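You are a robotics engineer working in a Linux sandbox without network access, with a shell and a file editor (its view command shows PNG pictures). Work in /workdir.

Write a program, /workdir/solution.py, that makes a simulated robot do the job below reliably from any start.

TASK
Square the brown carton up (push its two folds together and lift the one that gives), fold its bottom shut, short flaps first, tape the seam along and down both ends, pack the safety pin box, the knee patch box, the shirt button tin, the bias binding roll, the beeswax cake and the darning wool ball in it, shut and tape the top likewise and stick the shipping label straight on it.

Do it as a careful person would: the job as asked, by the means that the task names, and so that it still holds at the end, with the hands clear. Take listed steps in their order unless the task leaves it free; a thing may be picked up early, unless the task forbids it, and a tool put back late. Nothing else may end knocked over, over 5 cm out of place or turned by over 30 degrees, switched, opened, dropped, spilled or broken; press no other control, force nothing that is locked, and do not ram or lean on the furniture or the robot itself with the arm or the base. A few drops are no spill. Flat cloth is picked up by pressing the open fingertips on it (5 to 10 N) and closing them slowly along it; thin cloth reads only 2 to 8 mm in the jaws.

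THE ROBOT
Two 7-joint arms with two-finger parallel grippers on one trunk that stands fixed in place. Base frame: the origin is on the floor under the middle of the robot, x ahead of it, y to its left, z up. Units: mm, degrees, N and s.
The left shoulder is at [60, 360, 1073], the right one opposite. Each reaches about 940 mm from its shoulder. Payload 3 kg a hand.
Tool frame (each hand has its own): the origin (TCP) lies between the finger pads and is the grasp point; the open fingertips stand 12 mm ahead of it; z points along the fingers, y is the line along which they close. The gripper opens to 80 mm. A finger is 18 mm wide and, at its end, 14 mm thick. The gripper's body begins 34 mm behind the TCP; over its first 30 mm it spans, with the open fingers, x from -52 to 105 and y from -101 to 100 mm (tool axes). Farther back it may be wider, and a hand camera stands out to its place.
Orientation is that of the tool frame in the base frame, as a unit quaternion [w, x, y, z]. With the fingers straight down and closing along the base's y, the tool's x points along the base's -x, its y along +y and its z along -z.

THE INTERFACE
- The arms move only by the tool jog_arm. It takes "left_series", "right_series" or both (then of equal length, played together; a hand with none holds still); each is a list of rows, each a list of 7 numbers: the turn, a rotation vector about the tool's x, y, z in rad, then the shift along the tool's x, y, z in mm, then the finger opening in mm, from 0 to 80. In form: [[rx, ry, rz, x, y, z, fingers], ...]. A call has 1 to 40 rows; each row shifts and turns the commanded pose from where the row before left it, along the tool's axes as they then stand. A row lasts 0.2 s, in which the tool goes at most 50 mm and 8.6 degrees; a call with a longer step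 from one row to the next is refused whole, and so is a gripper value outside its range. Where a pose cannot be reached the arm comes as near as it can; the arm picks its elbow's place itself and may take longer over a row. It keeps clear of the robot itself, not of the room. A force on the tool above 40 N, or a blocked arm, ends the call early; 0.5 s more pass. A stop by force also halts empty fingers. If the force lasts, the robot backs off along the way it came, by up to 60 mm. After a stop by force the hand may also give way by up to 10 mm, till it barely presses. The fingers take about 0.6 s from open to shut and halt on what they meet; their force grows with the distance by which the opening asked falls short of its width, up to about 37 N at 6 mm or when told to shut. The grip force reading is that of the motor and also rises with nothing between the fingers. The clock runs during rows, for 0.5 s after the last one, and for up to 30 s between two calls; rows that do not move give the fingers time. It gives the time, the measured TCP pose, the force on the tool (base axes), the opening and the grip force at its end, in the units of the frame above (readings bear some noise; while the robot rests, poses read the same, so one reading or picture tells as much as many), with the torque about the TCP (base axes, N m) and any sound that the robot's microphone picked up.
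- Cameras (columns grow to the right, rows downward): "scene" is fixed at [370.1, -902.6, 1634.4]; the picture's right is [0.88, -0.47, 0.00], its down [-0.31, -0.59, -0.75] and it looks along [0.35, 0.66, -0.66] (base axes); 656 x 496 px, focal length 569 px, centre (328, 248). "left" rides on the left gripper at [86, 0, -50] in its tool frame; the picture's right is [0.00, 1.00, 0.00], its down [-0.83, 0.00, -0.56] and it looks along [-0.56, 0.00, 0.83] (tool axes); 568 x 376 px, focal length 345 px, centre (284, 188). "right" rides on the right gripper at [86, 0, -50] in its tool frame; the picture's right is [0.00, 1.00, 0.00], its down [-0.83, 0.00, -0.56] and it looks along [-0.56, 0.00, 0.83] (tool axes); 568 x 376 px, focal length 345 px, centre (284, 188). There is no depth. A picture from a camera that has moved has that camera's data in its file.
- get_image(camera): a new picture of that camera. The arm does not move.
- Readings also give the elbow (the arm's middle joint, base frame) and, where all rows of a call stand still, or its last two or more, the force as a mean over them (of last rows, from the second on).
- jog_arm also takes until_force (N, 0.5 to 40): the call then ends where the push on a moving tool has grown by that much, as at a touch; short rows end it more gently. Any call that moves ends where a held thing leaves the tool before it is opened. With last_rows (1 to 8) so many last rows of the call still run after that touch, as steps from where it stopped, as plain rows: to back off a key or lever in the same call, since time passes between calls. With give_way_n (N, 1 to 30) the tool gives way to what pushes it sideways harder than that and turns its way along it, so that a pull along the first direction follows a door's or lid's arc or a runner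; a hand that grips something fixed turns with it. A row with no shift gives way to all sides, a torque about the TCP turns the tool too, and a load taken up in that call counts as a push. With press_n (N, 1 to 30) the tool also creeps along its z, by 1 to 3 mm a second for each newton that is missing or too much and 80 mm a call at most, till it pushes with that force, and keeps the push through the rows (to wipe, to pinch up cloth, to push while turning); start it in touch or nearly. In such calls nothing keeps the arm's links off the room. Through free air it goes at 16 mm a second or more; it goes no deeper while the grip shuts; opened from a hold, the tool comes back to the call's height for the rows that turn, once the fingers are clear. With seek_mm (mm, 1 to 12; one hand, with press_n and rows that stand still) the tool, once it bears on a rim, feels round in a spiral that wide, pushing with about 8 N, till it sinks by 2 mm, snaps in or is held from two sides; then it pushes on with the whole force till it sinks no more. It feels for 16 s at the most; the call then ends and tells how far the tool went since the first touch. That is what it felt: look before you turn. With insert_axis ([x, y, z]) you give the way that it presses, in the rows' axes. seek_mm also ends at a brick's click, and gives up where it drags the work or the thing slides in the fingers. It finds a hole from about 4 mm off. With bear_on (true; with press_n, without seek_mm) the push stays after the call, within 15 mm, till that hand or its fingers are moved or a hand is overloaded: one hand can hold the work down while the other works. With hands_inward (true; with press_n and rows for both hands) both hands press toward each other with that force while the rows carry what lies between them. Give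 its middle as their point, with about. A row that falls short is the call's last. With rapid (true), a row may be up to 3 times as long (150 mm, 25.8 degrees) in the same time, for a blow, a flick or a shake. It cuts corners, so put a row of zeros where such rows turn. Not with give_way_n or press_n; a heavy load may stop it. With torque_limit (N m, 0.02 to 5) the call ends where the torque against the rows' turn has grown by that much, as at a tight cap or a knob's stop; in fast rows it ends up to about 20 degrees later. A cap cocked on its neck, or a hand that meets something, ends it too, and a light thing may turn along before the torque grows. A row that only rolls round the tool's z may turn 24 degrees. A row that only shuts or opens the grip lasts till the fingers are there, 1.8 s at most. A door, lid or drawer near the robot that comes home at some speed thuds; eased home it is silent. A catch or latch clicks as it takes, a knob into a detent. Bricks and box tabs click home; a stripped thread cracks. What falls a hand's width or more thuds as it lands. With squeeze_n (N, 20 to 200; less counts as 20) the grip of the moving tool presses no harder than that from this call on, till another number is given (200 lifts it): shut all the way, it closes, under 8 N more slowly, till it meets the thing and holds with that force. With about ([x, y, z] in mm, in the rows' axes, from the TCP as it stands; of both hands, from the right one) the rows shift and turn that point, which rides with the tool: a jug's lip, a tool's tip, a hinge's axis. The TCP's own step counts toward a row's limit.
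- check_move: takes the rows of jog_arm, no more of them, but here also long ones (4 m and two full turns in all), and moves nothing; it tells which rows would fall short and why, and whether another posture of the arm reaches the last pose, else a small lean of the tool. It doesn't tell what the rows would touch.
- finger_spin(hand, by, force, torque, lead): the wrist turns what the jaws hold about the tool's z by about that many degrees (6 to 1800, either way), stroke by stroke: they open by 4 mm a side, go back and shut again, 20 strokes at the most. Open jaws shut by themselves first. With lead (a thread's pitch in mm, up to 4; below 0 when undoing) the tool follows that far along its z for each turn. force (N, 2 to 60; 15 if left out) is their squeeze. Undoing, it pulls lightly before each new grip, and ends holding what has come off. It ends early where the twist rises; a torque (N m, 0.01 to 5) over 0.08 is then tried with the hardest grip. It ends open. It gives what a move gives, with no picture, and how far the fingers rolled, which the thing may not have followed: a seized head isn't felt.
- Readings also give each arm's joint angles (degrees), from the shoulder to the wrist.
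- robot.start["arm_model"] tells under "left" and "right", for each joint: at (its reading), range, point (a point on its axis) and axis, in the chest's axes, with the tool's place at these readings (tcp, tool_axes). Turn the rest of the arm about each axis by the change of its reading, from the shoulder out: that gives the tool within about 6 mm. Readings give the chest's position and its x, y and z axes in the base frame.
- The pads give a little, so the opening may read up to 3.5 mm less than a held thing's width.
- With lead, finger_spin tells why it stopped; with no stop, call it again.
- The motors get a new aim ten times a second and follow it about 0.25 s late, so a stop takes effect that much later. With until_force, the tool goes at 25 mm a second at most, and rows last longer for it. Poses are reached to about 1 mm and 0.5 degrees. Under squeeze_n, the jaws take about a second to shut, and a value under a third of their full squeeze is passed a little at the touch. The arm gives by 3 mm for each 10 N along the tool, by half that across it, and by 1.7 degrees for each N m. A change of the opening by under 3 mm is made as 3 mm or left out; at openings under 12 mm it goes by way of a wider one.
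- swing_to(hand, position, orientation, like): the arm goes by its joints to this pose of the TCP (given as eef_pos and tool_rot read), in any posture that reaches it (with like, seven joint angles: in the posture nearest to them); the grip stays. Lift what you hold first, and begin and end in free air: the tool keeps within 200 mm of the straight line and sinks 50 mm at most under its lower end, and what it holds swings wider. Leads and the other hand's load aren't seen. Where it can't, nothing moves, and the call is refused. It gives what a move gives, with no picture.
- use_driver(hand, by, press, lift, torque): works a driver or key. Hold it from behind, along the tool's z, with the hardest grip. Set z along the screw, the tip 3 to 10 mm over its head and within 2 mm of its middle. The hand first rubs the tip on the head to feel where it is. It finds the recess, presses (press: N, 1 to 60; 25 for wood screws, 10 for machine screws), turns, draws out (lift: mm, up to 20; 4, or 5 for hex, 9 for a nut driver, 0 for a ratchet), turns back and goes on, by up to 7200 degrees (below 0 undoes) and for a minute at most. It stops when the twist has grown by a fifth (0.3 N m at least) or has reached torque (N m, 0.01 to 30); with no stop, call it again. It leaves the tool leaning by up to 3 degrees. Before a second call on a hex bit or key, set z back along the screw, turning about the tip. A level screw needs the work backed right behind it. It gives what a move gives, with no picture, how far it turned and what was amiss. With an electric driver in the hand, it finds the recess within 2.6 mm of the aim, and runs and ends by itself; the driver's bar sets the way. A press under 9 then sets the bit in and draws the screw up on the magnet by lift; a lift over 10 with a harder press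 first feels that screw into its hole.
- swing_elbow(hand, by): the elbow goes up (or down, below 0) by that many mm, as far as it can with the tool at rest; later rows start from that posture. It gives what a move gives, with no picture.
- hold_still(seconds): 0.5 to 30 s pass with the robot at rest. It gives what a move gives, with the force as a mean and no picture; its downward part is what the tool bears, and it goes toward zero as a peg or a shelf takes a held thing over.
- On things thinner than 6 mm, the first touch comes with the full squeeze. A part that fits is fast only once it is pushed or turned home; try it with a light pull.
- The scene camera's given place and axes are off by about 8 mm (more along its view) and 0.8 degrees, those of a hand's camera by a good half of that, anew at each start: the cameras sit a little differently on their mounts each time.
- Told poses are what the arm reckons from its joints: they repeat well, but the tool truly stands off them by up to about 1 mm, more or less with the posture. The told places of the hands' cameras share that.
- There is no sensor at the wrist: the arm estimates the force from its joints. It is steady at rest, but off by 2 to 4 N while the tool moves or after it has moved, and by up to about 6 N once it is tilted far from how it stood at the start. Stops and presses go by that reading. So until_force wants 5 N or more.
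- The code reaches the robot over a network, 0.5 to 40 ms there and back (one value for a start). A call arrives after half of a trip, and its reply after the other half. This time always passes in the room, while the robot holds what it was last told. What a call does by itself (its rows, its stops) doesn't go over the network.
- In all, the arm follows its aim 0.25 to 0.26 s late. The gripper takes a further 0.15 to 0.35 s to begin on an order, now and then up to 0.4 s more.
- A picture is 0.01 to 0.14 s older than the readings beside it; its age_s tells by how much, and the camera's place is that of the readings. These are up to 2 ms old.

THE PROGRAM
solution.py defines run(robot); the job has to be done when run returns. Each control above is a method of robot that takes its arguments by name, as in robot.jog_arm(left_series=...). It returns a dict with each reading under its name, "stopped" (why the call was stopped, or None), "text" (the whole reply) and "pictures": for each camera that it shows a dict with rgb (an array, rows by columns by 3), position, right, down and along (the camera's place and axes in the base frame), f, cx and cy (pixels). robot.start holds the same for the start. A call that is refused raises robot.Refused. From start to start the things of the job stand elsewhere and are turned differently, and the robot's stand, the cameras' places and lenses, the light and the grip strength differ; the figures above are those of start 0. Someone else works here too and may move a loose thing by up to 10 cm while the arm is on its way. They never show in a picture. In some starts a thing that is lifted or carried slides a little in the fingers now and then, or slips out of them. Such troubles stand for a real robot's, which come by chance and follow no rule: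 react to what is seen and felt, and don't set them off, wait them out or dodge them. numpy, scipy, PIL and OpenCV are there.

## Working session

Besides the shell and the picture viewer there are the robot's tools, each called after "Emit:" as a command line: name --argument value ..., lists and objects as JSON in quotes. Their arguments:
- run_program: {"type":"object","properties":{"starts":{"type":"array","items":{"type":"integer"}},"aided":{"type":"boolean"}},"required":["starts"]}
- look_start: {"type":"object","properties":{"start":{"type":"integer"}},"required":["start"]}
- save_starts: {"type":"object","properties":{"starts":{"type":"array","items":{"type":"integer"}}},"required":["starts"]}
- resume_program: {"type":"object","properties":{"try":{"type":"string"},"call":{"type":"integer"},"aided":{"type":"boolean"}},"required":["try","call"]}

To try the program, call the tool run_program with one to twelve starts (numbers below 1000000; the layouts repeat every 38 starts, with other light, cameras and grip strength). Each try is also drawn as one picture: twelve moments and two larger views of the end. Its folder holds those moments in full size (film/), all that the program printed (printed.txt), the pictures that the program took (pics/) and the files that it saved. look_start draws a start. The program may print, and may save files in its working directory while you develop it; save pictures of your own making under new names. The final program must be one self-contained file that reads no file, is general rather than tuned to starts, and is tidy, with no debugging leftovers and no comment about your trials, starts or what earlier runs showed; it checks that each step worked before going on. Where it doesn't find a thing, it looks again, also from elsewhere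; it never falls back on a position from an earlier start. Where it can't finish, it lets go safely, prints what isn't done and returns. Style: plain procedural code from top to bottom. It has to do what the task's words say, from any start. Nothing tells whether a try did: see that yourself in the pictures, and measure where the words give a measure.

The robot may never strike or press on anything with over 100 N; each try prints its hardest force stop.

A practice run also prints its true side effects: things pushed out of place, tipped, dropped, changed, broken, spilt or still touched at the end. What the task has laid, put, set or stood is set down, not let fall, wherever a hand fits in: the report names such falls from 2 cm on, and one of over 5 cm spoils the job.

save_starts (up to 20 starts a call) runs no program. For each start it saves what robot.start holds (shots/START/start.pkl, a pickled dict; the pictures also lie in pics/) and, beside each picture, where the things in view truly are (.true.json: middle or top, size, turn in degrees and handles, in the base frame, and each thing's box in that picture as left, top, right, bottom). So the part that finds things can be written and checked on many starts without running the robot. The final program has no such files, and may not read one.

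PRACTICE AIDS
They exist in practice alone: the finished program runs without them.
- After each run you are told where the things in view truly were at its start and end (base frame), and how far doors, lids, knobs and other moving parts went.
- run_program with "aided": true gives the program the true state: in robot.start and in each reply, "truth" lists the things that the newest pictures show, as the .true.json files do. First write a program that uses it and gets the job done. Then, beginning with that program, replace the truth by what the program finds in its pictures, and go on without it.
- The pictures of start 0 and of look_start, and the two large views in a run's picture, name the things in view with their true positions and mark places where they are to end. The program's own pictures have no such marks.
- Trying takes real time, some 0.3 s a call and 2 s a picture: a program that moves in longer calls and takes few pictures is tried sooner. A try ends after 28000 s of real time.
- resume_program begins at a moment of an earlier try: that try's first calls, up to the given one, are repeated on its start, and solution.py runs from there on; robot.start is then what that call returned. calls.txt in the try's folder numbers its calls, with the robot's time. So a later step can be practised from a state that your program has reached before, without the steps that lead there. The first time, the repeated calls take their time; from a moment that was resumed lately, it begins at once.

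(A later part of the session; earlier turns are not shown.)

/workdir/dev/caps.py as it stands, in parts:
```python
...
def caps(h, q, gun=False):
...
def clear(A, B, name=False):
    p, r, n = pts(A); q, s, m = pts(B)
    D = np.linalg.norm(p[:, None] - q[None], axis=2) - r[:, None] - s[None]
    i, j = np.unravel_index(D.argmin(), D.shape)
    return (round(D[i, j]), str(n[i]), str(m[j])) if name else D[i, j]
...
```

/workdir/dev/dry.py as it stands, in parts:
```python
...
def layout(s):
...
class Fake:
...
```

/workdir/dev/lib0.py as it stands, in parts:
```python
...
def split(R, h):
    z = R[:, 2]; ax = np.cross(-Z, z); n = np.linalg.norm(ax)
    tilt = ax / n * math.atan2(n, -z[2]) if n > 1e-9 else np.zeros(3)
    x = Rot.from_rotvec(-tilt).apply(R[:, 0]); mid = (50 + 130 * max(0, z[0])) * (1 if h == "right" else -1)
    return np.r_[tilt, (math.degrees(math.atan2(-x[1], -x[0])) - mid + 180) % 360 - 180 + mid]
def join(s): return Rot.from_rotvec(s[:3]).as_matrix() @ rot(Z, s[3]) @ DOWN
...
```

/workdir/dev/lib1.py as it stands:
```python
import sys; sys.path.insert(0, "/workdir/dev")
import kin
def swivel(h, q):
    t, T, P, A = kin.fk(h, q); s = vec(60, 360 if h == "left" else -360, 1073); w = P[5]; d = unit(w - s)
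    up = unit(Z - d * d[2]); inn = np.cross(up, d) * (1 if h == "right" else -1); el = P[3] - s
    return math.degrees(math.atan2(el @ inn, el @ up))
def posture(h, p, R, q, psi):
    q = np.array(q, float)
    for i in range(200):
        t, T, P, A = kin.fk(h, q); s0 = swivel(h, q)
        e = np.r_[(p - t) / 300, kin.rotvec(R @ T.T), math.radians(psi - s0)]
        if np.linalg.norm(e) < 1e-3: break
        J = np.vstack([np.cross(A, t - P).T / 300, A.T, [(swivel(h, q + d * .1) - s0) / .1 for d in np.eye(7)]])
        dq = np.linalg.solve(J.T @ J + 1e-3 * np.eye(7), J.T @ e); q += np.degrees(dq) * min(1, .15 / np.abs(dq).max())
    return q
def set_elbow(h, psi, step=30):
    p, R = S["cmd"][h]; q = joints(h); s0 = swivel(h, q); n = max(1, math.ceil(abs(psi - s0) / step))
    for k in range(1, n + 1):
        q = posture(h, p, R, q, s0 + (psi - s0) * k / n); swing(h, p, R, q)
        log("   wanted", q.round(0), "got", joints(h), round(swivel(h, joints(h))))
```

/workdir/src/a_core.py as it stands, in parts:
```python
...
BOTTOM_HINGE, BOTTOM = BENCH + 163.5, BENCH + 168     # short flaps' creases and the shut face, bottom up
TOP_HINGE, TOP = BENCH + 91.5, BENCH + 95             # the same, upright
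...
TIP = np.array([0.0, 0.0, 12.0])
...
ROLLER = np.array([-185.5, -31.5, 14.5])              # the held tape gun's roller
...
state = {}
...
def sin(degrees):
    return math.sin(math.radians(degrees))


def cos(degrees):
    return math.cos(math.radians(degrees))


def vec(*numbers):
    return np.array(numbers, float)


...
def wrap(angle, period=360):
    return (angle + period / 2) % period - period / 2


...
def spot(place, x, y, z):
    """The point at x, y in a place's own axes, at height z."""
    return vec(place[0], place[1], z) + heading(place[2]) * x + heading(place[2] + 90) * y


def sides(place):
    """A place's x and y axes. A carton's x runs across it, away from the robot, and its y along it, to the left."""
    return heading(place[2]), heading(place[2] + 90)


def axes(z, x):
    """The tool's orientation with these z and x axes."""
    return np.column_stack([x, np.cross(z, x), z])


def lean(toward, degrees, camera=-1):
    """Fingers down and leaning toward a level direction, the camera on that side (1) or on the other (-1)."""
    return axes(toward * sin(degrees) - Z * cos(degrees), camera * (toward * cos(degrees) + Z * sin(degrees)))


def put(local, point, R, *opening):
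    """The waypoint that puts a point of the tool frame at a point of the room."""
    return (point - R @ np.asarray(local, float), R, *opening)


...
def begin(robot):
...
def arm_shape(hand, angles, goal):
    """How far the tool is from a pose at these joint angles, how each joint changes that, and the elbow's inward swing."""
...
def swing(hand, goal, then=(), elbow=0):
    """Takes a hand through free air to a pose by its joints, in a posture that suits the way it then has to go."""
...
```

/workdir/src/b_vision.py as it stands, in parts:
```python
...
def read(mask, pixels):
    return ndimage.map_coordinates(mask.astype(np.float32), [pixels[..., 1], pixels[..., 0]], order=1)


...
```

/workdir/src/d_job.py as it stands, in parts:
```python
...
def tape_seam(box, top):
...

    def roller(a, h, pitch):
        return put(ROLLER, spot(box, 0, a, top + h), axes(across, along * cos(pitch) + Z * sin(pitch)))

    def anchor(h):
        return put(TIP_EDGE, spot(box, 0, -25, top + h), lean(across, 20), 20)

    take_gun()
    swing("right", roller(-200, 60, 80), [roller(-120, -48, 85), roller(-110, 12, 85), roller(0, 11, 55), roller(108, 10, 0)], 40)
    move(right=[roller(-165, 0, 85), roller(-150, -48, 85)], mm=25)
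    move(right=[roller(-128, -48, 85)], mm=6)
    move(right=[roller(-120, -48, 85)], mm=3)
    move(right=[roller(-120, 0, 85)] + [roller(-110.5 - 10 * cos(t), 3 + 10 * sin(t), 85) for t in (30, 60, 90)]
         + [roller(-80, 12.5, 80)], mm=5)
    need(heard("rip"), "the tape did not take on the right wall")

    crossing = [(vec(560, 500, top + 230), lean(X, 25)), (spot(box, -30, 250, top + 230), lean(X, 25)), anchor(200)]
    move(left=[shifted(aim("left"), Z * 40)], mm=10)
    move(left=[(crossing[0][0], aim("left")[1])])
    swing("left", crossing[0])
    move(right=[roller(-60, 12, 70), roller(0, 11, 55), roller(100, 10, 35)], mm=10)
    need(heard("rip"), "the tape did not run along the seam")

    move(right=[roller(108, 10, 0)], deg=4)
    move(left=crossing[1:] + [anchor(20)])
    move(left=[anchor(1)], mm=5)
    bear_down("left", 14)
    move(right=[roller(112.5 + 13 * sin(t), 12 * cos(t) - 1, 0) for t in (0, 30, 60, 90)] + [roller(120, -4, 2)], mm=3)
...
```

```bash
cd /workdir; cat src/dev_log.py src/dev_survey.py b.sh lg.sh; cat dev/dry.py; ls dev; ls runs | tail -20
```

```text
# ======== dev only
import pickle, os
def log(*a):
    with open("log.txt", "a") as f: print(*a, file=f)
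DEV = {"n": 0, "views": [], "truth": {}, "marks": {}}
def _truth(r):
    t = r.get("truth") or []
    if isinstance(t, dict): t = t.get("things", t)
    return {x["name"]: x for x in t}
def _carton(T):
    c = T.get("brown carton"); s = f" C{[round(v) for v in c['centre']]}/{c['yaw']:.0f}/{c['tilt']} " if c else " "
    for n, t in sorted(T.items()):
        if "now" in t and "carton" in n and 3 < abs(t["now"]) and abs(t["now"] - 90) > 3: s += "".join(w[0] for w in n.split()[2:]).upper().replace("F", "F") + ("k" if "back" in n else "") + f"={t['now']:.0f} "
    return s
class Spy:
    def __init__(self, robot): self.r = robot; self.start = robot.start; self.Refused = robot.Refused; DEV["truth"].update(_truth(robot.start))
    def __getattr__(self, name):
        def call(**kw):
            import sys
            f = sys._getframe(1); who = []
            while f:
                if f.f_code.co_name not in ("move", "swing", "fingers", "photo", "<lambda>", "<listcomp>"): who.append(f"{f.f_code.co_name}:{f.f_lineno}")
                f = f.f_back
            try: r = getattr(self.r, name)(**kw)
            except self.Refused as err:
                log(f"[{DEV['n']}] {who[0]} {name} REFUSED {str(err)[:300]}"); raise
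            DEV["n"] += 1; T = _truth(r); DEV["truth"].update(T); DEV["last"] = T
            if name == "get_image":
                pic = dict(r["pictures"][kw["camera"]]); pic["png"] = cv2.imencode(".png", np.asarray(pic.pop("rgb"))[..., ::-1])[1].tobytes()
                rd = {k: v for k, v in r.items() if k not in ("pictures", "truth")}
                os.makedirs("views", exist_ok=True)
                pickle.dump(dict(pic=pic, hand=kw["camera"], truth=T, known=dict(DEV["truth"]), reading=rd, who=who[:4], n=DEV["n"]), open(f"views/{DEV['n']:03d}.pkl", "wb"))
                log(f"[{DEV['n']}] {who[0]} photo {kw['camera']}" + _carton(T)); return r
            if name == "check_move": return r
            s = f"[{DEV['n']}] {who[0]} {name[:3]} t={r['time_s']:.0f}"
            for h in HANDS:
                p = r[h + "_eef_pos"]; F = r[h + "_ft_force"]
                if h + "_series" in kw or kw.get("hand") == h or np.linalg.norm(F) > 5.5:
                    s += f" |{h[0]} {p[0]:.0f},{p[1]:.0f},{p[2]:.1f} F={F[0]:.1f},{F[1]:.1f},{F[2]:.1f} g={r[h + '_finger_gap']}"
            if name == "swing_to": s += " q=" + ",".join(f"{v:.0f}" for v in r[kw["hand"] + "_joint angles"])
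            for l in r["text"].split("\n"):
                k = l.split(":")[0]
                if not (k.startswith(("left_", "right_", "chest", "time_s", "stops so far")) or "joints allow" in k): s += " <" + l[:200].split("; the commanded pose")[0] + ">"
            log(s + (_carton(T) if T else "")); return r
        return call
def run(robot):
    robot = Spy(robot); begin(robot); T = DEV["truth"]
    try:
        for hand, target in (("right", vec(660, -400, BENCH)), ("left", vec(700, 270, BENCH))):
            swing(hand, viewpoint(target, 480, lean(X, 34, 1))); photo(hand)
        park("right")
        c = T["brown carton"]; mid = spot((*c["centre"][:2], c["yaw"]), 75, 0, BENCH)
        for hand in HANDS:
            for R in (lean(X, 34, 1), lean(-Y * SIDE[hand], 10), lean(X, 0)):
                swing(hand, viewpoint(mid, 420, R)); photo(hand)
            park(hand)
        g = T["teal tape gun"]; d = heading(g["yaw"])
        swing("right", viewpoint(vec(*g["centre"]), 330, lean(d, 0))); photo("right")
        g = T["shipping label"]; d = heading(g["yaw"] + 90)
        swing("right", viewpoint(vec(*g["centre"]), 260, axes(d * cos(75) - Z * sin(75), np.cross(d, Z)))); photo("right")
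        for name in ("knee patch box", "bias binding roll"):
            g = T[name]; swing("left", (vec(*g["centre"][:2], 1080), lean(heading(wrap(g["yaw"], 180)), 28, 1))); photo("left")
    except Trouble as t: log("TROUBLE", t)
    pickle.dump(DEV["truth"], open("truth.pkl", "wb"))
#!/bin/bash
cd /workdir/src; cat "$@" > /workdir/solution.py; python3 -m py_compile /workdir/solution.py && echo built
#!/bin/bash
cd /workdir; d=$(ls -d runs/* | sort -V | tail -${1:-1} | head -1); echo $d $(date +%H:%M); cut -c1-${2:-260} $d/log.txt; tail -5 $d/printed.txt
import sys, glob, pickle, time; sys.path.insert(0, '/workdir/dev')
import kin, caps as CP, layouts as LY
exec("".join(open('/workdir/src/' + f).read() for f in ('a_core.py', 'b_vision.py', 'c_find.py', 'd_job.py')))
np.set_printoptions(precision=0, suppress=True, linewidth=200)
def grid(xs, ys, zs): return block(np.linspace(*xs), np.linspace(*ys), np.linspace(*zs))
HANDPTS = np.vstack([grid((-18, 18, 2), (-101, 101, 9), (-107, -34, 3)), grid((-52, -27, 2), (-20, 20, 2), (-80, -44, 2)), block([72], (-13, 13), (-49, -81)), block([105], (-13, 13), (-62, -81))])
GUNPTS = np.vstack([GUN_ROLL[::2], GUN_ROLLER[::2], GUN_HANDLE]); GUNPTS = np.column_stack([-45 - GUNPTS[:, 0], GUNPTS[:, 1] + 18, 43.5 - GUNPTS[:, 2]])
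def layout(s):
    T = LY.things(s)
    for f in glob.glob(f'/workdir/runs/0[67]*_start{s}/truth.pkl'): T.update(pickle.load(open(f, 'rb')))
    if 'order tray' not in T:
        P = np.array([T[i]['centre'][:2] for i in ITEMS]); u = np.linalg.svd(P - P.mean(0))[2][0]
        T['order tray'] = dict(centre=[*P.mean(0), 887], yaw=yaw_of(u), size=[300, 200, 14])
    lb = T.get('shipping label') or dict(centre=[655, -575, 955], yaw=-90); T['shipping label'] = lb
    if 'teal tape gun' not in T: T['teal tape gun'] = dict(centre=[lb['centre'][0] + 65, lb['centre'][1] + 150, 909], yaw=0)
    if 'brown carton' not in T: g = T['teal tape gun']['centre']; T['brown carton'] = dict(centre=[g[0] - 40, g[1] + 355, 885], yaw=-90)
    if 'label feeder' not in T: T['label feeder'] = dict(centre=[*spot((*lb['centre'][:2], lb['yaw'] + 90), 26, 0, 0)[:2], 917.5], yaw=lb['yaw'], size=[120, 118, 75])
    return T
class Fake:
    Refused = RuntimeError
    def __init__(self, s, T):
        self.start = pickle.load(open('/workdir/shots/0/start.pkl', 'rb')); self.s = s; self.T = T; self.log = {}
        self.q = {h: np.array(self.start[h + '_joint angles']) for h in HANDS}; self.cmd = {h: kin.fk(h, self.q[h])[:2] for h in HANDS}; self.g = {h: 80 for h in HANDS}
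        self.obs = {n: (vec(*t['centre'][:2], t['yaw']), np.array(t['size'][:2]) / 2, t['centre'][2] + t['size'][2] / 2) for n, t in T.items() if 'size' in t and 'carton' not in n and 'gun' not in n and n != 'shipping label'}
        g = T['teal tape gun']; g = vec(*g['centre'][:2], g['yaw'])
        for n, (x, y, hx, hy, top) in {'gun roll': (36.6, 9, 54, 54, 938), 'gun handle': (-94, -18, 60, 11, 927), 'gun nose': (115, -25, 38, 38, 935)}.items(): self.obs[n] = (vec(*spot(g, x, y, 0)[:2], g[2]), vec(hx, hy), top)
    def who(self):
        f = sys._getframe(1); w = []
        while f:
            if f.f_code.co_filename == '<string>' and f.f_code.co_name not in ('move', 'swing', 'fingers', 'park', 'both', 'need', 'set_elbow', '<listcomp>'): w.append(f"{f.f_code.co_name}:{f.f_lineno - OFF}")
            f = f.f_back
        return w[0] + '@' + w[-1].split(':')[1]
    def note(self, kind, v, extra=''):
        k = (self.w, kind)
        if k not in self.log or v < self.log[k][0]: self.log[k] = (v, extra)
    def judge(self, moving, carton=False):
        gun = state.get('holding') == 'gun'
        C = {h: CP.caps(h, self.q[h], gun and h == 'right') for h in HANDS}
        d, a, b = CP.clear(C['left'], C['right'], True); self.note('arms', d + 5, a + '/' + b)
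        for h in moving:
            r = kin.M[h]['range']; sl = np.minimum(self.q[h] - r[:, 0], r[:, 1] - self.q[h]); self.note('slack ' + h[0], sl.min() * 2, f'j{sl.argmin() + 1} {self.q[h]}')
            p, R = self.cmd[h]; P, rad, nm = CP.pts({k: v for k, v in C[h].items() if k not in ('body', 'cam', 'fing', 'handle', 'roll')})
            H = np.vstack([HANDPTS] + ([GUNPTS] if gun and h == 'right' and R[2, 2] > -.95 else [])); P = np.vstack([P, p + H @ R.T]); rad = np.r_[rad, np.zeros(len(H))]; nm = np.r_[nm, ['hand'] * len(HANDPTS), ['gun'] * (len(H) - len(HANDPTS))]
            z = np.where(P[:, 0] + rad > state.get('edge', 0), P[:, 2] - rad - BENCH, 999); self.note('obs ' + h[0], z.min(), 'bench/' + nm[z.argmin()])
            P = np.vstack([P, p + block([0], (-50, 50), [12]) @ R.T]) if carton else P; rad = np.r_[rad, np.zeros(len(P) - len(rad))]; nm = np.r_[nm, ['tip'] * (len(P) - len(nm))]
            for n, (pl, half, top) in {**self.obs, **(state.get('cbox', {}) if carton else {})}.items():
                if 'gun' in n and (gun or 'gun' in self.w) or n == state.get('item') or n in state.get('gone', ()): continue
                L = (P[:, :2] - pl[:2]) @ np.array(sides(pl))[:, :2].T
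                hd = np.linalg.norm(L, axis=1) - half[0] if n == 'gun roll' or half[0] == half[1] else np.linalg.norm(np.maximum(np.abs(L) - half, 0), axis=1) + np.minimum((np.abs(L) - half).max(1), 0)
                vz = P[:, 2] - top; dd = np.where((hd > 0) & (vz > 0), np.hypot(hd, vz), np.maximum(hd, vz)) - rad; self.note('obs ' + h[0], dd.min(), n + '/' + nm[dd.argmin()])
    def reply(self):
        r = {'stopped': None, 'text': ''}
        for h in HANDS:
            x, y, z, w = Rotation.from_matrix(self.cmd[h][1]).as_quat()
            r.update({h + '_eef_pos': self.cmd[h][0], h + '_tool_rot': [w, x, y, z], h + '_ft_force': [0, 0, 14], h + '_finger_gap': self.g[h], h + '_joint angles': self.q[h]})
        return r
    def jog_arm(self, **kw):
        self.w = self.who(); hs = [h for h in HANDS if h + '_series' in kw]; n = len(kw[hs[0] + '_series'])
        for i in range(n):
            for h in hs:
                row = kw[h + '_series'][i]; p, R = self.cmd[h]; self.cmd[h] = p + R @ row[3:6], R @ Rotation.from_rotvec(row[:3]).as_matrix(); self.g[h] = row[6]
                self.q[h], e, a = kin.ik(h, *self.cmd[h], self.q[h], 25, 1.0); self.note('REACH ' + h[0], 20 - 10 * max(e, a), str(self.q[h]))
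            if i % 3 == 0 or i == n - 1: self.judge(hs)
        if VERB and any(v in self.w for v in VERB): print('  ', self.w, *[f"{h[0]} {self.cmd[h][0]} q{self.q[h]} e{arm_shape(h, self.q[h], self.cmd[h])[2]:.0f}" for h in hs])
        return self.reply()
    def swing_to(self, hand, position, orientation, like):
        self.w = self.who(); w, x, y, z = orientation; self.cmd[hand] = np.array(position), Rotation.from_quat([x, y, z, w]).as_matrix()
        q0 = self.q[hand]; q1, e, a = kin.ik(hand, *self.cmd[hand], like); goal = self.cmd[hand]; w0 = self.w; self.w = 'SW ' + w0
        for k in np.linspace(0, 1, 9)[1:-1]:
            self.q[hand] = q0 + (q1 - q0) * k; self.cmd[hand] = kin.fk(hand, self.q[hand])[:2]; self.judge([hand], True)
        self.q[hand] = q1; self.cmd[hand] = goal; self.w = w0; self.note('REACH ' + hand[0], 20 - 10 * max(e, a), str(self.q[hand])); self.judge([hand])
        if VERB and any(v in self.w for v in VERB): print('  ', self.w, 'swing', hand[0], self.cmd[hand][0], self.q[hand], round(arm_shape(hand, self.q[hand], self.cmd[hand])[2]))
        return self.reply()
OFF = sum(len(open('/workdir/src/' + f).readlines()) for f in ('a_core.py', 'b_vision.py', 'c_find.py'))
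def need(c, why):
    if not c and 'posture' in why: r = state['robot']; r.w = r.who(); print('NO POSTURE', r.s, r.w); raise Trouble(why)
def heard(s): return True
def photo(h): return None
def find_carton(guess, form, hands):
    C = carton_parts(form, {'flat': 2, 'lying': 32, 'sleeve': 32}.get(form, 90), state['flaps'] if form == 'open' else [88 * (form in ('shut', 'bottom up'))] * 4).reshape(-1, 3); lo, hi = C.min(0), C.max(0)
    state['cbox'] = {'CARTON': (vec(*spot(guess, *(lo + hi)[:2] / 2, 0)[:2], guess[2]), (hi - lo)[:2] / 2, BENCH + hi[2])}
    return np.array(guess, float), {'flat': 2, 'lying': 32, 'sleeve': 32}.get(form, 90)
def find_again(name, hand):
    if name in ITEMS: state['gone'] = state.get('gone', ()) + (name,)
    return state[name]
def survey():
    T = state['robot'].T
    for n, m in (('tray', 'order tray'), ('tape gun', 'teal tape gun'), ('label', 'shipping label'), *[(i, i) for i in ITEMS]): state[n] = vec(*T[m]['centre'][:2], T[m]['yaw'] + 90 * (n == 'label'))
    c = T['brown carton']; c = vec(*c['centre'][:2], c['yaw']); g = T['teal tape gun']['centre'][0]
    state['edge'] = EDGE.get(state['robot'].s, min(585, round((T['shipping label']['centre'][0] - 99 - 35) / 50) * 50 + 35))
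    for h in HANDS: park(h)
    return vec(*spot(c, 75, 0, 0)[:2], c[2] + 90)
EDGE = pickle.load(open('/workdir/dev/edges.pkl', 'rb')) if glob.glob('/workdir/dev/edges.pkl') else {}
def one(s):
    T = layout(s)
    if any(n not in T for n in ('teal tape gun', 'order tray', 'brown carton', 'shipping label', *ITEMS)): print('skip', s); return s, {}
    r = Fake(s, T); begin(r)
    try: do_job()
    except Trouble: pass
    w = working_place(); print(s, state['edge'], w, packing_place(w), end=';  '); return s, r.log
if __name__ == '__main__':
    from multiprocessing import Pool
    starts = eval(sys.argv[1]); limit = float(sys.argv[2]); VERB = sys.argv[3:]; out = {}
    for s, lg in Pool(2).map(one, starts):
        for k, (v, extra) in lg.items(): out.setdefault(k, []).append((v, s, extra))
    for k, L in out.items():
        bad = sorted(x for x in L if x[0] < limit)
        if bad and not ('feeder' in bad[0][2] and bad[0][0] > 2): print(f"{k[0]:26s}{k[1]:9s} {bad[0][0]:5.0f} {bad[0][2]}  {len(bad)}: {[b[1] for b in bad[:5]]}")
__pycache__
caps.py
colours.py
cross.py
cross2.py
cross3.py
dry.py
e1.py
e10.py
e11.py
e12.py
e13.py
e14.py
e15.py
e16.py
e17.py
e18.py
e19.py
e2.py
e20.py
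e21.py
e22.py
e23.py
e24.py
e25.py
e26.py
e27.py
e28.py
e29.py
e3.py
e30.py
e31.py
e32.py
e33.py
e34.py
e35.py
e36.py
e37.py
e38.py
e39.py
e4.py
e40.py
e41.py
e42.py
e43.py
e44.py
e45.py
e46.py
e47.py
e5.py
e6.py
e7.py
e8.py
e9.py
edges.pkl
elb.py
fit0.py
gapcalc.py
kin.py
lanes.py
layouts.py
lib0.py
lib1.py
mkedges.py
mont.py
plan_view.py
post.py
reach.py
th.py
track.py
tv.py
views.py
vis.py
059_start8
060_start8
061_start8
062_start8
063_start8
064_start8
065_start0
065_start1
066_start10
066_start11
066_start12
066_start13
066_start2
066_start3
066_start4
066_start5
066_start6
066_start7
066_start8
066_start9
```

```bash
cd /workdir; python3 - <<'E'
import re
p='src/d_job.py'; s=open(p).read()
s=s.replace("roller(0, 11, 55), roller(108, 10, 0)], 40)","roller(0, 11, 55), roller(108, 10, 0)], 65)")
s=s.replace('swing("left", crossing[0])','swing("left", crossing[0], crossing[1:] + [anchor(0)], -10)')
s=s.replace("spot(box, 0, -25, top + h), lean(across, 20), 20)","spot(box, 0, -30, top + h), lean(across, 20), 20)")
open(p,'w').write(s)
E
export OMP_NUM_THREADS=1; python3 dev/dry.py "[0,1,5,9,8,34]" 8 tape_seam 2>&1 | grep -v "^  " | cut -c1-200;  python3 dev/dry.py "[0]" -100 tape_seam 2>&1 | head -30 | cut -c1-200
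```

```text
1 484 [600. -35.   3.] [600. -35.  55.];     tape_seam:355@499 swing r [ 584. -269. 1296.] [  -8.  -28.   15.  131. -155.   14.  -27.] 10
5 484 [600. -70.  -0.] [600. -70.  55.];     tape_seam:355@499 swing r [ 620. -209. 1296.] [  12.  -19.    2.  125. -150.   18.  -38.] 1
0 536 [618. -50.   1.] [601. -70.  55.];     tape_seam:355@499 swing r [ 602. -209. 1296.] [  -4.  -23.   17.  126. -153.   15.  -29.] 9
9 380 [600. -10.   5.] [600. -10.  55.];     tape_seam:355@499 swing r [ 592. -298. 1296.] [  -9.  -27.   13.  130. -156.   14.  -27.] 8
34 535 [ 617. -100.   -3.] [ 600. -120.   55.];  stand_on_end:130@492      REACH r    -479 [-56. -19.  91. 169.  23. -32. -77.]  1: [0]
stand_on_end:130@492      slack r       2 j6 [-56. -19.  91. 169.  23. -32. -77.]  1: [0]
stand_on_end:131@492      REACH r    -539 [-69. -25. 100. 164.  15. -32. -70.]  1: [0]
stand_on_end:131@492      slack r       2 j6 [-61. -41.  82. 166. -31. -32. -28.]  1: [0]
pinch:116@492             REACH r    -544 [-73. -26. 102. 163.  15. -32. -70.]  1: [0]
pinch:116@492             slack r       2 j6 [-73. -26. 102. 163.  15. -32. -70.]  1: [0]
stand_on_end:133@492      REACH r     -11 [-78. -23. 104. 156.   0. -32. -63.]  1: [0]
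stand_on_end:133@492      slack r       2 j6 [-78. -23. 104. 156.   0. -32. -63.]  1: [0]
fold_shut:231@497         arms          4 body/fing  6: [0, 1, 5, 8, 9]
tape_seam:371@499         arms        -56 fore2/fore1  6: [34, 5, 0, 1, 9]
tape_seam:372@499         arms        -56 fore2/fore2  6: [5, 34, 0, 1, 9]
tape_seam:374@499         arms        -62 fore2/fore1  6: [34, 5, 0, 1, 9]
tape_seam:375@499         arms        -60 fore2/fore1  6: [34, 5, 0, 1, 9]
tape_seam:377@499         arms        -53 fore2/fore1  6: [34, 5, 0, 1, 9]
tape_seam:378@499         arms        -56 fore2/fore2  6: [5, 34, 0, 9, 1]
tape_seam:379@499         arms        -47 fore2/fore2  6: [34, 5, 0, 1, 9]
SW pack:422@517           obs l       -27 CARTON/tip  3: [5, 0, 34]
pack:426@517              slack l       2 j7 [  85.   -6.  -81.  158.   13.    0. -208.]  1: [9]
pack:426@517              obs l         7 darning wool ball/hand  1: [5]
pack:427@517              slack l       2 j7 [  85.   -6.  -81.  158.   13.    0. -208.]  1: [9]
pack:427@517              obs l         7 darning wool ball/hand  1: [5]
SW pack:430@517           obs l       -36 CARTON/tip  2: [5, 0]
fold_shut:231@528         arms          4 body/fing  6: [0, 1, 34, 5, 8]
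tape_seam:371@530         arms        -47 fore2/fore1  6: [34, 5, 1, 9, 8]
tape_seam:372@530         arms        -49 fore2/fore2  6: [34, 5, 1, 9, 8]
tape_seam:374@530         arms        -51 fore2/fore1  6: [34, 5, 1, 9, 8]
tape_seam:375@530         arms        -51 fore2/fore2  6: [34, 5, 1, 9, 8]
tape_seam:377@530         arms        -50 fore2/fore2  6: [34, 5, 1, 9, 8]
tape_seam:378@530         arms        -48 fore2/fore2  6: [34, 5, 1, 9, 8]
tape_seam:379@530         arms        -44 fore2/fore1  6: [34, 5, 1, 9, 8]
   tape_seam:355@499 swing r [ 608. -249. 1296.] [  -4.  -23.   13.  127. -154.   16.  -30.] 7
   tape_seam:356@499 r [ 607. -215. 1188.] q[  -0.  -18.   16.  138. -153.   33.  -23.] e6
   tape_seam:357@499 r [ 607. -193. 1188.] q[   0.  -17.   19.  137. -149.   34.  -26.] e6
   tape_seam:358@499 r [ 606. -185. 1188.] q[   0.  -16.   19.  137. -147.   34.  -27.] e6
   tape_seam:359@499 r [ 605. -129. 1249.] q[  -1.  -17.   25.  129. -132.   29.  -46.] e8
   tape_seam:364@499 l [ 616.   28. 1103.] q[ 17.  12.  11. 100.  12.  61. -66.] e-3
   tape_seam:365@499 l [ 560.  500. 1278.] q[  -7.   -3.  -14.   92.   13.   96. -109.] e-1
   tape_seam:366@499 swing l [ 560.  500. 1278.] [  5. -22. -19. 118.  -1.  59. -14.] -10
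   tape_seam:367@499 r [ 598.  184. 1190.] q[  19.   27.   43.   97. -120.   69. -117.] e-19
   tape_seam:370@499 r [ 597.  243. 1090.] q[  31.   42.   37.   87. -126.   76. -149.] e-24
   tape_seam:371@499 l [ 606.  -80. 1076.] q[ 24.  21.  20.  96. -26.  53.  57.] e-7
   tape_seam:372@499 l [ 606.  -80. 1057.] q[ 24.  21.  20.  97. -27.  51.  58.] e-8
   tape_seam:374@499 r [ 597.  254. 1082.] q[  33.   44.   36.   85. -126.   76. -148.] e-25
   tape_seam:375@499 r [ 597.  233. 1089.] q[  29.   41.   39.   90. -127.   76. -128.] e-25
   tape_seam:377@499 r [ 597.  236. 1089.] q[  29.   42.   39.   89. -127.   76. -129.] e-25
   tape_seam:378@499 l [ 606.  -80. 1076.] q[ 24.  21.  20.  96. -26.  53.  57.] e-7
   tape_seam:379@499 l [ 560.  500. 1278.] q[  2. -22. -16. 118.   0.  59. -15.] e-9
   tape_seam:381@499 r [ 598.  204. 1131.] q[  23.   34.   42.   95. -125.   74. -113.] e-23
   tape_seam:385@499 r [ 597.  229. 1180.] q[  25.   35.   44.   88. -123.   73. -121.] e-24
   tape_seam:386@499 r [ 606. -186. 1303.] q[  -6.  -22.   20.  125. -138.   18.  -53.] e10
   tape_seam:355@530 swing r [ 608. -249. 1223.] [  34.  -22.  -21.  137. -153.   31.  -41.] -9
   tape_seam:356@530 r [ 607. -215. 1115.] q[  39.  -12.  -20.  144. -156.   47.  -26.] e-4
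   tape_seam:357@530 r [ 607. -193. 1115.] q[  40.  -10.  -19.  143. -152.   48.  -28.] e-4
   tape_seam:358@530 r [ 606. -185. 1115.] q[  41.  -10.  -18.  143. -151.   48.  -29.] e-3
   tape_seam:359@530 r [ 605. -129. 1176.] q[  42.  -12.  -14.  136. -139.   44.  -45.] e-3
   tape_seam:364@530 l [ 616.   28. 1031.] q[ 13.  16.  16. 106.  11.  51. -67.] e-5
   tape_seam:365@530 l [ 560.  500. 1205.] q[ -13.   -5.   -8.  104.   13.   86. -111.] e-1
   tape_seam:366@530 swing l [ 560.  500. 1205.] [  6. -22. -20. 129.  -2.  48. -14.] -10
   tape_seam:367@530 r [ 598.  184. 1117.] q[  55.   26.   -0.   98. -112.   60. -105.] e0
   tape_seam:370@530 r [ 597.  243. 1017.] q[  59.   43.   -1.   85. -111.   64. -137.] e1
```

```bash
cd /workdir; cat dev/cross3.py; cat dev/caps.py; grep -n "elbow" dev/e4[0-7].py dev/lib1.py | head -40
```

```text
import sys; sys.argv=['x']; sys.path.insert(0,'/workdir/dev')
exec(open('/workdir/dev/dry.py').read().split("if __name__")[0])
VERB=[]
r=Fake(8,layout(8)); begin(r)
def fam(h, goal, elbows, gun=False):
    out=[]; 
    try: q0=posture(h,goal,0)
    except: return out
    for es in (sorted(e for e in elbows if e>=0), sorted((e for e in elbows if e<0),reverse=True)):
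        q=q0
        for e in es:
            q=posture(h,goal,e,[q]); p,R,ee=arm_shape(h,q)
            if np.linalg.norm(p-goal[0])<2 and abs(ee-e)<10: out.append((e,q,CP.caps(h,q,gun)))
    return out
def study(a):
    C,th,top=a; box=vec(*C,th); across,along=sides(box); s=f'{C} th {th} {top}: '
    roller=lambda a,h,pitch: put(ROLLER, spot(box,0,a,top+h), axes(across, along*cos(pitch)+Z*sin(pitch)))
    RS=[fam('right',roller(*w),(0,30,55,80),True) for w in ((118,10,-2),(120,-52,20))]
    es=set.intersection(*[set(x[0] for x in F) for F in RS])
    if not es: return s+'right no ik'
    s+=str(RS[1][0][1])
    res=[]
    for a in (-80,-30,20,60):
        for name,R in (('x0',lean(across,0)),('x20',lean(across,20)),('y25',lean(-along,25)),('xy30',lean(unit(across-along),30))):
            LS=fam('left',put(TIP,spot(box,0,a,top),R),(-40,-20,0,20))
            for e in es:
                for el,q,c in LS:
                    cl=min(CP.clear(c,[x for x in F if x[0]==e][0][2],True) for F in RS); res.append((cl[0],a,name,el,e,cl[1]+'/'+cl[2]))
    res.sort(reverse=True)
    zero=[x for x in res if x[4]==0]
    return s+f"\n     best {res[0]} {res[3]}\n     e0   {zero[:2]}"
if __name__=='__main__':
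    from multiprocessing import Pool
    for l in Pool(2).map(study,[(C,th,top) for C in ((630,-15),(670,-90),(620,-110)) for th in (0,15) for top in (BOTTOM,TOP)]): print(l)
from kin import *
exec(open('/workdir/dev/lib0.py').read())
def caps(h, q, gun=False):
    t, T, P, A = fk(h, q); L = lambda *v: t + T @ vec(*v)
    S_, E, W = P[1], P[3], P[5]
    up = A[2] * np.sign(A[2] @ (E - S_)); fo = A[4] * np.sign(A[4] @ (W - E)); s = -A[5]
    E = E - A[3] * ((E - S_) @ A[3]); W = P[4] + fo * ((W - P[4]) @ fo); S_ = vec(60, 360 if h == 'left' else -360, 1073)
    out = {'upper': (S_, S_ + up * 250, 62), 'upper2': (S_ + up * 250, E, 58), 'elbow': (E - A[3] * 55, E + A[3] * 55, 58), 'fore0': (E, W - fo * 310, 58), 'fore1': (W - fo * 310, W - fo * 220, 57),
           'fore2': (W - fo * 210 + s * 45, W - fo * 50 + s * 85, 32), 'wrist': (W - s * 10, W + s * 75, 52), 'link6': (W, L(0, 0, -207), 48),
           'link7': (L(0, 0, -245), L(0, 0, -135), 45), 'body': (L(0, -75, -68), L(0, 75, -68), 33), 'cam': (L(20, 0, -85), L(90, 0, -65), 24), 'fing': (L(0, -40, -10), L(0, 40, -10), 18)}
    if gun: out.update(handle=(L(95, 0, 14), L(-180, -30, 14), 22), roll=(L(-80, 26, 14), L(-80, 26, 15), 58))
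    return out
_s = np.linspace(0, 1, 12)[:, None]
def pts(c):
    return np.concatenate([a + (b - a) * _s for a, b, r in c.values()]), np.repeat([r for a, b, r in c.values()], 12), np.repeat(list(c), 12)
def clear(A, B, name=False):
    p, r, n = pts(A); q, s, m = pts(B)
    D = np.linalg.norm(p[:, None] - q[None], axis=2) - r[:, None] - s[None]
    i, j = np.unravel_index(D.argmin(), D.shape)
    return (round(D[i, j]), str(n[i]), str(m[j])) if name else D[i, j]
if __name__ == '__main__':
    import vis, glob
    for run, ns in (('030', (93, 95, 96, 97, 98)), ('031', (104, 105)), ('058', range(264, 280)), ('041', (149,))):
        st = pickle.load(open(f'../runs/{run}_start8/states.pkl', 'rb'))
        for n in ns:
            if n in st:
                r = pickle.loads(st[n])[2]; q = {h: np.array(r[h + '_joint angles']) for h in HANDS}
                print(run, n, clear(caps('left', q['left']), caps('right', q['right']), True), r['right_ft_force'], 'leant' in r['text'], 'meet' in r['text'])
    st = pickle.load(open(f'../runs/058_start8/states.pkl', 'rb')); r = pickle.loads(st[max(st)])[2]
    c = vis.load(sorted(glob.glob('../runs/058_start8/pics/*_scene.png'))[-1]); im = cv2.resize(c['rgb'], None, fx=2, fy=2); ov = im.copy()
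    for h, col in (('left', (255, 0, 0)), ('right', (0, 0, 255))):
        p, rr, n = pts(caps(h, np.array(r[h + '_joint angles']), h == 'right'))
        for x, k in zip(p[::2], rr[::2]):
            d = (x - c['position']) @ c['along']; u = vis.project(c, x) * 2
            cv2.circle(ov, (int(u[0]), int(u[1])), int(2 * k * c['f'] / d), col, 1)
    vis.save((im * .5 + ov * .5).astype(np.uint8)[:800, :900], '/tmp/m.png')
dev/e40.py:14:    move(right=[(Q + Z * 200, R1), G(-480, 180, 0)], deg=8); shot("upright"); picture("right"); elbows()
dev/e40.py:16:    move(right=[G(-200, 0, 85), G(-150, -50, 85)], mm=25, deg=6); shot("ready"); elbows(); picture("right")
dev/e40.py:23:    move(left=[(vec(600, 450, 1200),), (vec(620, 560, 1150), lean(-Y, 40, 1))]); carton("left away"); elbows()
dev/e40.py:25:    move(right=[G(100, 9, 40)], mm=10); shot("end"); elbows()
dev/e42.py:7:    move(right=[G(108, 10, 10)], deg=4); elbows()
dev/e42.py:9:    move(left=[(vec(600, 560, 1230), R1), (vec(620, 300, 1250), R1), (vec(640, 60, 1220), R1), (B(-10, 0, 120), R), (B(-10, 0, 25), R)]); elbows()
dev/e42.py:13:    move(right=[G(a, -52, 30)], mm=4); shot("down"); elbows()
dev/e42.py:19:    move(right=[G(140, 50, 20), G(0, 70, 45), G(-230, 60, 85)]); elbows()
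dev/e42.py:22:    move(right=[(Q + Z * 260, Rg)], deg=6); elbows()
dev/e42.py:27:    move(right=[view_pose(L + vec(-120, 0, 200), L, -X)]); picture("right"); elbows()
dev/e42.py:28:    move(right=[view_pose(L + vec(-170, 120, 90), L - X * 30, -Z)]); picture("right"); elbows()
dev/e43.py:7:    move(right=[G(108, 13, 75)], deg=4); elbows()
dev/e45.py:7:    move(right=[G(100, 25, 30)], deg=4); elbows(); log(swivel("right", joints("right")), swivel("left", joints("left")))
dev/e45.py:8:    set_elbow("right", 80, 20)
dev/e45.py:9:    move(right=[G(108, 11, 10)], deg=4); elbows()
dev/e45.py:11:    move(left=[(vec(580, 500, 1250), R1, 20)]); set_elbow("left", 15)
dev/e45.py:12:    move(left=[(vec(600, 300, 1250), R1), (vec(620, 60, 1220), R1), at(B(-80, 0, 120), R, (0, 0, 12)), at(B(-80, 0, 25), R, (0, 0, 12))]); elbows(); log(swivel("right", joints("right")), swivel("left", joints("left")))
dev/e45.py:17:    move(right=[G(a, -52, 20)], mm=4); shot("down"); elbows()
dev/e45.py:24:    move(right=[G(140, 50, 20), G(0, 70, 45), G(-230, 60, 85)]); elbows()
dev/e45.py:26:    set_elbow("right", -20); elbows()
dev/e45.py:29:    move(right=[(Q + Z * 260, Rg)], deg=6); elbows()
dev/e45.py:34:    move(right=[view_pose(L + vec(-120, 0, 200), L, -X)]); picture("right"); elbows()
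dev/e45.py:35:    move(right=[view_pose(L + vec(-170, 120, 90), L - X * 30, Z)]); picture("right"); elbows()
dev/e46.py:9:    move(left=[(vec(620, 330, 1150), DOWN)], right=[(E - d * 60 + Z * 90, T(40), 36)]); elbows()
dev/e47.py:9:    move(right=[(vec(620, -300, 1130), T(35, rot(Z, 45) @ X)), (B(-20, 120), T(35))]); elbows(); lab("over"); picture("right")
dev/lib1.py:16:def set_elbow(h, psi, step=30):
```

```bash
cd /workdir; cat dev/kin.py; for r in 05[5-9]_start8 06[0-4]_start8; do echo; done; ls runs | head -80 | tr '\n' ' '
```

```text
import math, pickle
import numpy as np
from scipy.spatial.transform import Rotation as Rot
_st = pickle.load(open('/workdir/shots/0/start.pkl','rb'))
MODEL = _st['arm_model']; CHEST = np.array([0,0,1073.0])
M = {h: {k: np.array(v, float) for k, v in MODEL[h].items()} for h in MODEL}
for h in M:
    M[h]['axis'] /= np.linalg.norm(M[h]['axis'], axis=1)[:, None]
    a = M[h]['axis']
    M[h]['K'] = np.array([[[0,-v[2],v[1]],[v[2],0,-v[0]],[-v[1],v[0],0]] for v in a])
    M[h]['KK'] = M[h]['K'] @ M[h]['K']
def fk(h, q):
    m = M[h]; d = np.radians(q - m['at'])
    Rs = np.eye(3) + np.sin(d)[:,None,None]*m['K'] + (1-np.cos(d))[:,None,None]*m['KK']
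    R = np.eye(3); t = CHEST.copy(); P = np.empty((7,3)); A = np.empty((7,3))
    for i in range(7):
        P[i] = R @ m['point'][i] + t; A[i] = R @ m['axis'][i]
        R = R @ Rs[i]; t = P[i] - R @ m['point'][i]
    return R @ m['tcp'] + t, R @ m['tool_axes'].T, P, A
def rotvec(E):
    v = np.array([E[2,1]-E[1,2], E[0,2]-E[2,0], E[1,0]-E[0,1]])/2
    s = np.linalg.norm(v); c = (np.trace(E)-1)/2
    if s < 1e-6: return v if c > 0 else Rot.from_matrix(E).as_rotvec()
    return v/s*math.atan2(s,c)
def ik(h, p, R, q0, iters=60, margin=3.0, centre=0.0):
    m = M[h]; lo = m['range'][:,0]+margin; hi = m['range'][:,1]-margin
    q = np.clip(np.array(q0,float), lo, hi); mid = (lo+hi)/2
    for it in range(iters):
        t, T, P, A = fk(h, q)
        e = np.r_[(p-t)/300, rotvec(R @ T.T)]
        n = np.linalg.norm(e)
        if n < 5e-4 and (centre == 0 or it > 15): break
        J = np.vstack([np.cross(A, t-P).T/300, A.T])
        if n > 0.4: e = e*0.4/n
        free = np.ones(7)
        for _ in range(2):
            Jf = J*free
            Ji = Jf.T @ np.linalg.inv(Jf @ Jf.T + 1e-3*np.eye(6))
            dq = Ji @ e
            if centre and it < iters - 8:
                g = -centre*free*((q-mid)/(hi-lo)*2)**5
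                dq += g - Ji @ (Jf @ g)
            qn = q + np.degrees(dq)
            bad = ((qn < lo) & (q <= lo+1e-6)) | ((qn > hi) & (q >= hi-1e-6))
            if not bad.any(): break
            free[bad] = 0
        q = np.clip(qn, lo, hi)
    t, T, P, A = fk(h, q)
    return q, np.linalg.norm(p-t), math.degrees(np.linalg.norm(rotvec(R @ T.T)))
HOME = {h: M[h]['at'].copy() for h in M}
def slack(h, q):
    r = M[h]['range']; return float(np.minimum(q-r[:,0], r[:,1]-q).min())
def ik_any(h, p, R, n=12, seed=0):
    rng = np.random.default_rng(seed); out = []
    r = M[h]['range']
    for i in range(n):
        q0 = HOME[h] if i == 0 else HOME[h] + rng.normal(0, 1, 7)*[50,30,60,30,70,40,90]
        q, e, a = ik(h, p, R, q0, centre=0.3)
        if e < 1 and a < 0.5: out.append(q)
    return out
if __name__ == '__main__':
    import time
    for h in M:
        print(h, fk(h, np.zeros(7))[2].round(0), fk(h, np.zeros(7))[3].round(2), fk(h, np.zeros(7))[0], fk(h, np.zeros(7))[1].round(2))
    t, T, P, A = fk('right', np.array([3.4, 53.0, 1.0, 24.5, 1.1, 126.9, 4.5])); print(t, Rot.from_matrix(T).as_quat(), P[3])
    t0=time.time(); print(ik('right', np.array([700,-100,900.]), np.diag([-1.,1,-1]), HOME['right']), time.time()-t0)


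003_start2 004_start7 005_start2 006_start2 007_start8 008_start8 009_start8 010_start8 011_start8 012_start8 013_start8 014_start8 015_start8 016_start8 017_start8 018_start8 019_start8 020_start8 021_start8 022_start8 023_start8 024_start8 025_start8 026_start8 027_start8 028_start8 029_start8 030_start8 031_start8 032_start8 033_start8 034_start8 035_start8 036_start8 037_start8 038_start8 039_start8 040_start8 041_start8 042_start8 043_start8 044_start8 045_start8 046_start8 047_start8 048_start8 049_start8 050_start8 051_start8 052_start8 053_start8 054_start8 055_start8 056_start8 057_start8 058_start8 059_start8 060_start8 061_start8 062_start8 063_start8 064_start8 065_start0 065_start1 066_start10 066_start11 066_start12 066_start13 066_start2 066_start3 066_start4 066_start5 066_start6 066_start7 066_start8 066_start9 
```

```bash
cd /workdir; cat > dev/cross4.py <<'E'
import sys; sys.argv=['x']; sys.path.insert(0,'/workdir/dev')
exec(open('/workdir/dev/dry.py').read().split("if __name__")[0])
VERB=[]
r=Fake(8,layout(8)); begin(r)
def solve(h, goal, e, seed):
    low, high = state["model"][h]["range"].T
    f=lambda q: (lambda m: np.r_[m[0], wrap(m[2]-e)/2])(arm_shape(h,q,goal))
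    fit=least_squares(f, np.clip(seed,low+4,high-4), bounds=(low+3,high-3), max_nfev=60)
    return fit.x if np.abs(fit.fun).max()<1.5 else None
def fam(h, goal, elbows, seed, gun=False):
    out={}
    for es in (sorted(e for e in elbows if e>=0), sorted((e for e in elbows if e<0),reverse=True)):
        q=seed
        for e in es:
            q1=solve(h,goal,e,q)
            if q1 is not None: q=q1; out[e]=(q,CP.caps(h,q,gun))
    return out
def study(a):
    C,th,top=a; box=vec(*C,th); across,along=sides(box); s=f'{C} th {th} {top}: '
    roller=lambda a,h,pitch: put(ROLLER, spot(box,0,a,top+h), axes(across, along*cos(pitch)+Z*sin(pitch)))
    ER=(-90,-60,-30,0,30,55,80,105)
    RS=[fam('right',roller(*w),ER,vec(55,43,0,85,-111,64,-137),True) for w in ((118,10,-2),(120,-52,20))]
    es=sorted(set(RS[0])&set(RS[1]))
    s+='\n'+'\n'.join(f'   e{e} {RS[0][e][0]} {RS[1][e][0]}' for e in es)+f'\n{"":18}'+''.join(f'{e:10}' for e in es)
    for a in (-60,-30,20):
        for name,R in (('x0',lean(across,0)),('x20',lean(across,20)),('-x20',lean(across,-20)),('y25',lean(-along,25))):
            LS=fam('left',put(TIP,spot(box,0,a,top),R),(-40,-20,0,20,40),vec(24,21,20,96,-26,53,57 if name!='y25' else -60))
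            if not LS: continue
            s+=f'\n   {a:4} {name:8}  '
            for e in es:
                b=max((min(CP.clear(c,F[e][1]) for F in RS),el) for el,(q,c) in LS.items()); s+=f'{b[0]:5.0f}({b[1]:3})'
    return s
if __name__=='__main__':
    from multiprocessing import Pool
    for l in Pool(2).map(study,[(C,th,top) for C,th in (((600,-35),3),((617,-100),-3)) for top in (BOTTOM,TOP)]): print(l)
E
OMP_NUM_THREADS=1 python3 dev/cross4.py
```

```text
(600, -35) th 3 1048.0: 
   e-60 [  14.   66.   72.   89. -153.   92. -166.] [  10.   64.   74.   94. -153.   93. -143.]
   e-30 [  29.   46.   44.   87. -130.   80. -153.] [  25.   43.   47.   92. -131.   80. -130.]
   e0 [  61.   38.    0.   85. -109.   63. -145.] [  60.   34.    0.   90. -110.   63. -121.]
   e30 [  91.   46.  -44.   84.  -86.   45. -143.] [  93.   43.  -46.   89.  -89.   44. -118.]
   e55 [ 104.   61.  -69.   85.  -62.   30. -148.] [ 106.   60.  -71.   90.  -66.   28. -123.]
   e80 [ 109.   81.  -86.   89.  -23.   18. -168.] [ 111.   80.  -87.   94.  -25.   15. -145.]
                         -60       -30         0        30        55        80
    -60 x0           21(-40)   11(-20)    4(-20)    1(-20)    8(-20)   44(  0)
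    -60 x20         -43(-40)  -20(-40)    1(-40)   25(-20)   41(  0)   60(  0)
    -60 -x20        -30( 40)  -50( 20)  -70( 40)  -76( 20)  -84( 40)  -49(-20)
    -60 y25          26( 20)   17(-40)   12(-20)   21(  0)   26(  0)   26(-40)
    -30 x0           28(-40)   25(-40)   23(-20)   25(-20)   34(-20)   49(  0)
    -30 x20         -36(-40)  -21(-40)   -2(-40)   22(-20)   43(  0)   50(  0)
    -30 -x20          9( 20)  -19(  0)  -40(  0)  -49(-20)  -42(-20)   -5(-20)
    -30 y25          -2(-40)   -2(-40)   -2(-40)   -2(-40)   -2(-40)   -2(-40)
     20 x0           19(-40)   19(-40)   19(-40)   19(-40)   19(-40)   19(-40)
     20 x20         -34(-40)  -25(-40)  -10(-40)   12(  0)   20(-20)   20(-20)
     20 -x20         20( 20)   20(  0)    8(-20)    3(-20)   10(-20)   20(  0)
     20 y25         -23( 40)  -23( 40)  -23( 20)  -23( 20)  -23( 20)  -23( 40)
(600, -35) th 3 975.0: 
   e-60 [  16.   70.   67.   89. -157.   93. -161.] [  12.   68.   68.   94. -157.   94. -138.]
   e-30 [  33.   51.   40.   86. -133.   82. -148.] [  29.   49.   42.   91. -133.   82. -124.]
   e0 [  61.   44.    0.   84. -111.   65. -139.] [  60.   40.    0.   89. -112.   65. -115.]
   e30 [  88.   52.  -40.   83.  -89.   47. -136.] [  90.   49.  -42.   88.  -91.   46. -112.]
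   e55 [ 101.   66.  -64.   84.  -66.   32. -140.] [ 104.   64.  -66.   89.  -69.   31. -115.]
   e80 [ 108.   84.  -82.   88.  -30.   20. -157.] [ 110.   83.  -83.   93.  -33.   17. -132.]
                         -60       -30         0        30        55        80
    -60 x0            2(-40)   23(-40)   37(-20)   31(-20)   41(-20)   73(  0)
    -60 x20         -55(-40)  -16(-40)   21(-40)   53(-20)   72(-20)   74(  0)
    -60 -x20         16(  0)   -5(  0)  -35(-20)  -42(-20)  -31(-20)    0(  0)
    -60 y25          13( 40)   26(-40)   26(-40)   26(-40)   26(-40)   26(-40)
    -30 x0            9(-40)   29(-40)   47(-20)   49(-20)   49(-20)   49(-40)
    -30 x20         -45(-40)  -12(-40)   17(-40)   47(-20)   50(-20)   50(-20)
    -30 -x20         48(  0)   22(  0)   -0(-20)   -9(-20)    3(-20)   29(  0)
    -30 y25          -2(-40)   -2(-40)   -2(-40)   -2(-40)   -2(-40)   -2(-40)
     20 x0           19(-40)   19(-40)   19(-40)   19(-40)   19(-40)   19( 40)
     20 x20         -31(-40)  -16(-40)    7(-40)   20(-40)   20(-40)   20(-20)
     20 -x20         20( 20)   20(  0)   20(  0)   20(-20)   20(  0)   20( 20)
     20 y25         -23( 40)  -23( 40)  -23( 20)  -23( 20)  -23( 20)  -23( 40)
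(617, -100) th -3 1048.0: 
   e-60 [   6.   65.   73.   93. -153.   95. -165.] [   2.   64.   75.   98. -153.   95. -143.]
   e-30 [  22.   44.   46.   91. -130.   82. -152.] [  17.   42.   48.   96. -130.   82. -129.]
   e0 [  55.   35.    0.   89. -109.   64. -144.] [  55.   32.    0.   93. -110.   64. -120.]
   e30 [  88.   44.  -45.   88.  -87.   45. -141.] [  90.   42.  -48.   92.  -89.   44. -117.]
   e55 [ 101.   60.  -70.   89.  -64.   30. -146.] [ 103.   59.  -72.   94.  -67.   28. -121.]
   e80 [ 106.   80.  -86.   93.  -24.   17. -167.] [ 108.   80.  -87.   98.  -26.   14. -143.]
                         -60       -30         0        30        55        80
    -60 x0           -6(  0)  -36(-20)  -41(-20)  -52(-20)  -46(-20)   -6(-20)
    -60 x20         -61(-40)  -49(-40)  -32(-40)   -7(-20)   14(-20)   46(  0)
    -60 y25          16( 20)  -12(-20)  -17(-20)   -5(-20)   12(  0)   26(  0)
    -30 x0            7(-20)  -15(-40)  -20(-20)  -18(-20)  -10(-20)   17(  0)
    -30 x20         -51(-40)  -47(-40)  -30(-40)   -2(-20)   24(  0)   49( 20)
    -30 y25          -2(-40)   -2(-20)   -9(-20)   -2(-20)   -2(-20)   -2(-40)
     20 x0           18(-40)    2(-40)    1(-20)   12(-20)   17(-20)   19( 20)
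     20 x20         -48(-40)  -45(-40)  -31(-40)   -5(-20)   20(  0)   20(-20)
     20 -x20        -34(  0)  -54(-20)  -72( 40)  -61( 40)  -67( 40)  -50(-40)
     20 y25         -23( 40)  -23( 20)  -23(  0)  -23( 20)  -23( 20)  -23( 40)
(617, -100) th -3 975.0: 
   e-60 [   9.   69.   68.   93. -156.   96. -160.] [   5.   68.   69.   98. -156.   97. -138.]
   e-30 [  25.   50.   41.   90. -132.   83. -146.] [  22.   47.   43.   95. -133.   84. -123.]
   e0 [  56.   42.    0.   88. -111.   67. -138.] [  55.   38.    0.   93. -112.   66. -114.]
   e30 [  85.   50.  -41.   87.  -89.   48. -135.] [  87.   47.  -43.   92.  -92.   47. -110.]
   e55 [  98.   65.  -65.   88.  -67.   32. -138.] [ 100.   63.  -67.   93.  -71.   31. -113.]
   e80 [ 105.   84.  -82.   92.  -31.   19. -155.] [ 107.   83.  -83.   97.  -35.   16. -130.]
                         -60       -30         0        30        55        80
    -60 x0          -18(-40)  -13(-40)  -11(-20)  -22(-20)  -12(-20)   20(-20)
    -60 x20         -77(-40)  -42(-40)  -14(-40)   21(-20)   38(-20)   74(  0)
    -60 y25          -1( 40)    2(-40)    6(-40)   25(-20)   26(-20)   26(-20)
    -30 x0           -8(-40)   -2(-40)    5(-20)    9(-20)   19(-20)   47(-20)
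    -30 x20         -67(-40)  -40(-40)  -14(-40)   23(-20)   49(-20)   50(  0)
    -30 y25          -2(-40)   -2(-40)   -2(-40)   -2(-40)   -2(-40)   -2(-40)
     20 x0            8(-40)    9(-40)   19(-40)   19(-40)   19(-40)   19( 20)
     20 x20         -50(-40)  -38(-40)  -16(-40)   16(-20)   20(-40)   20(-20)
     20 -x20         20(  0)    0(-20)  -19(-20)  -34(-40)  -28(-40)    7(-20)
     20 y25         -23( 40)  -23( 20)  -23(  0)  -23( 20)  -23( 20)  -23( 40)
```

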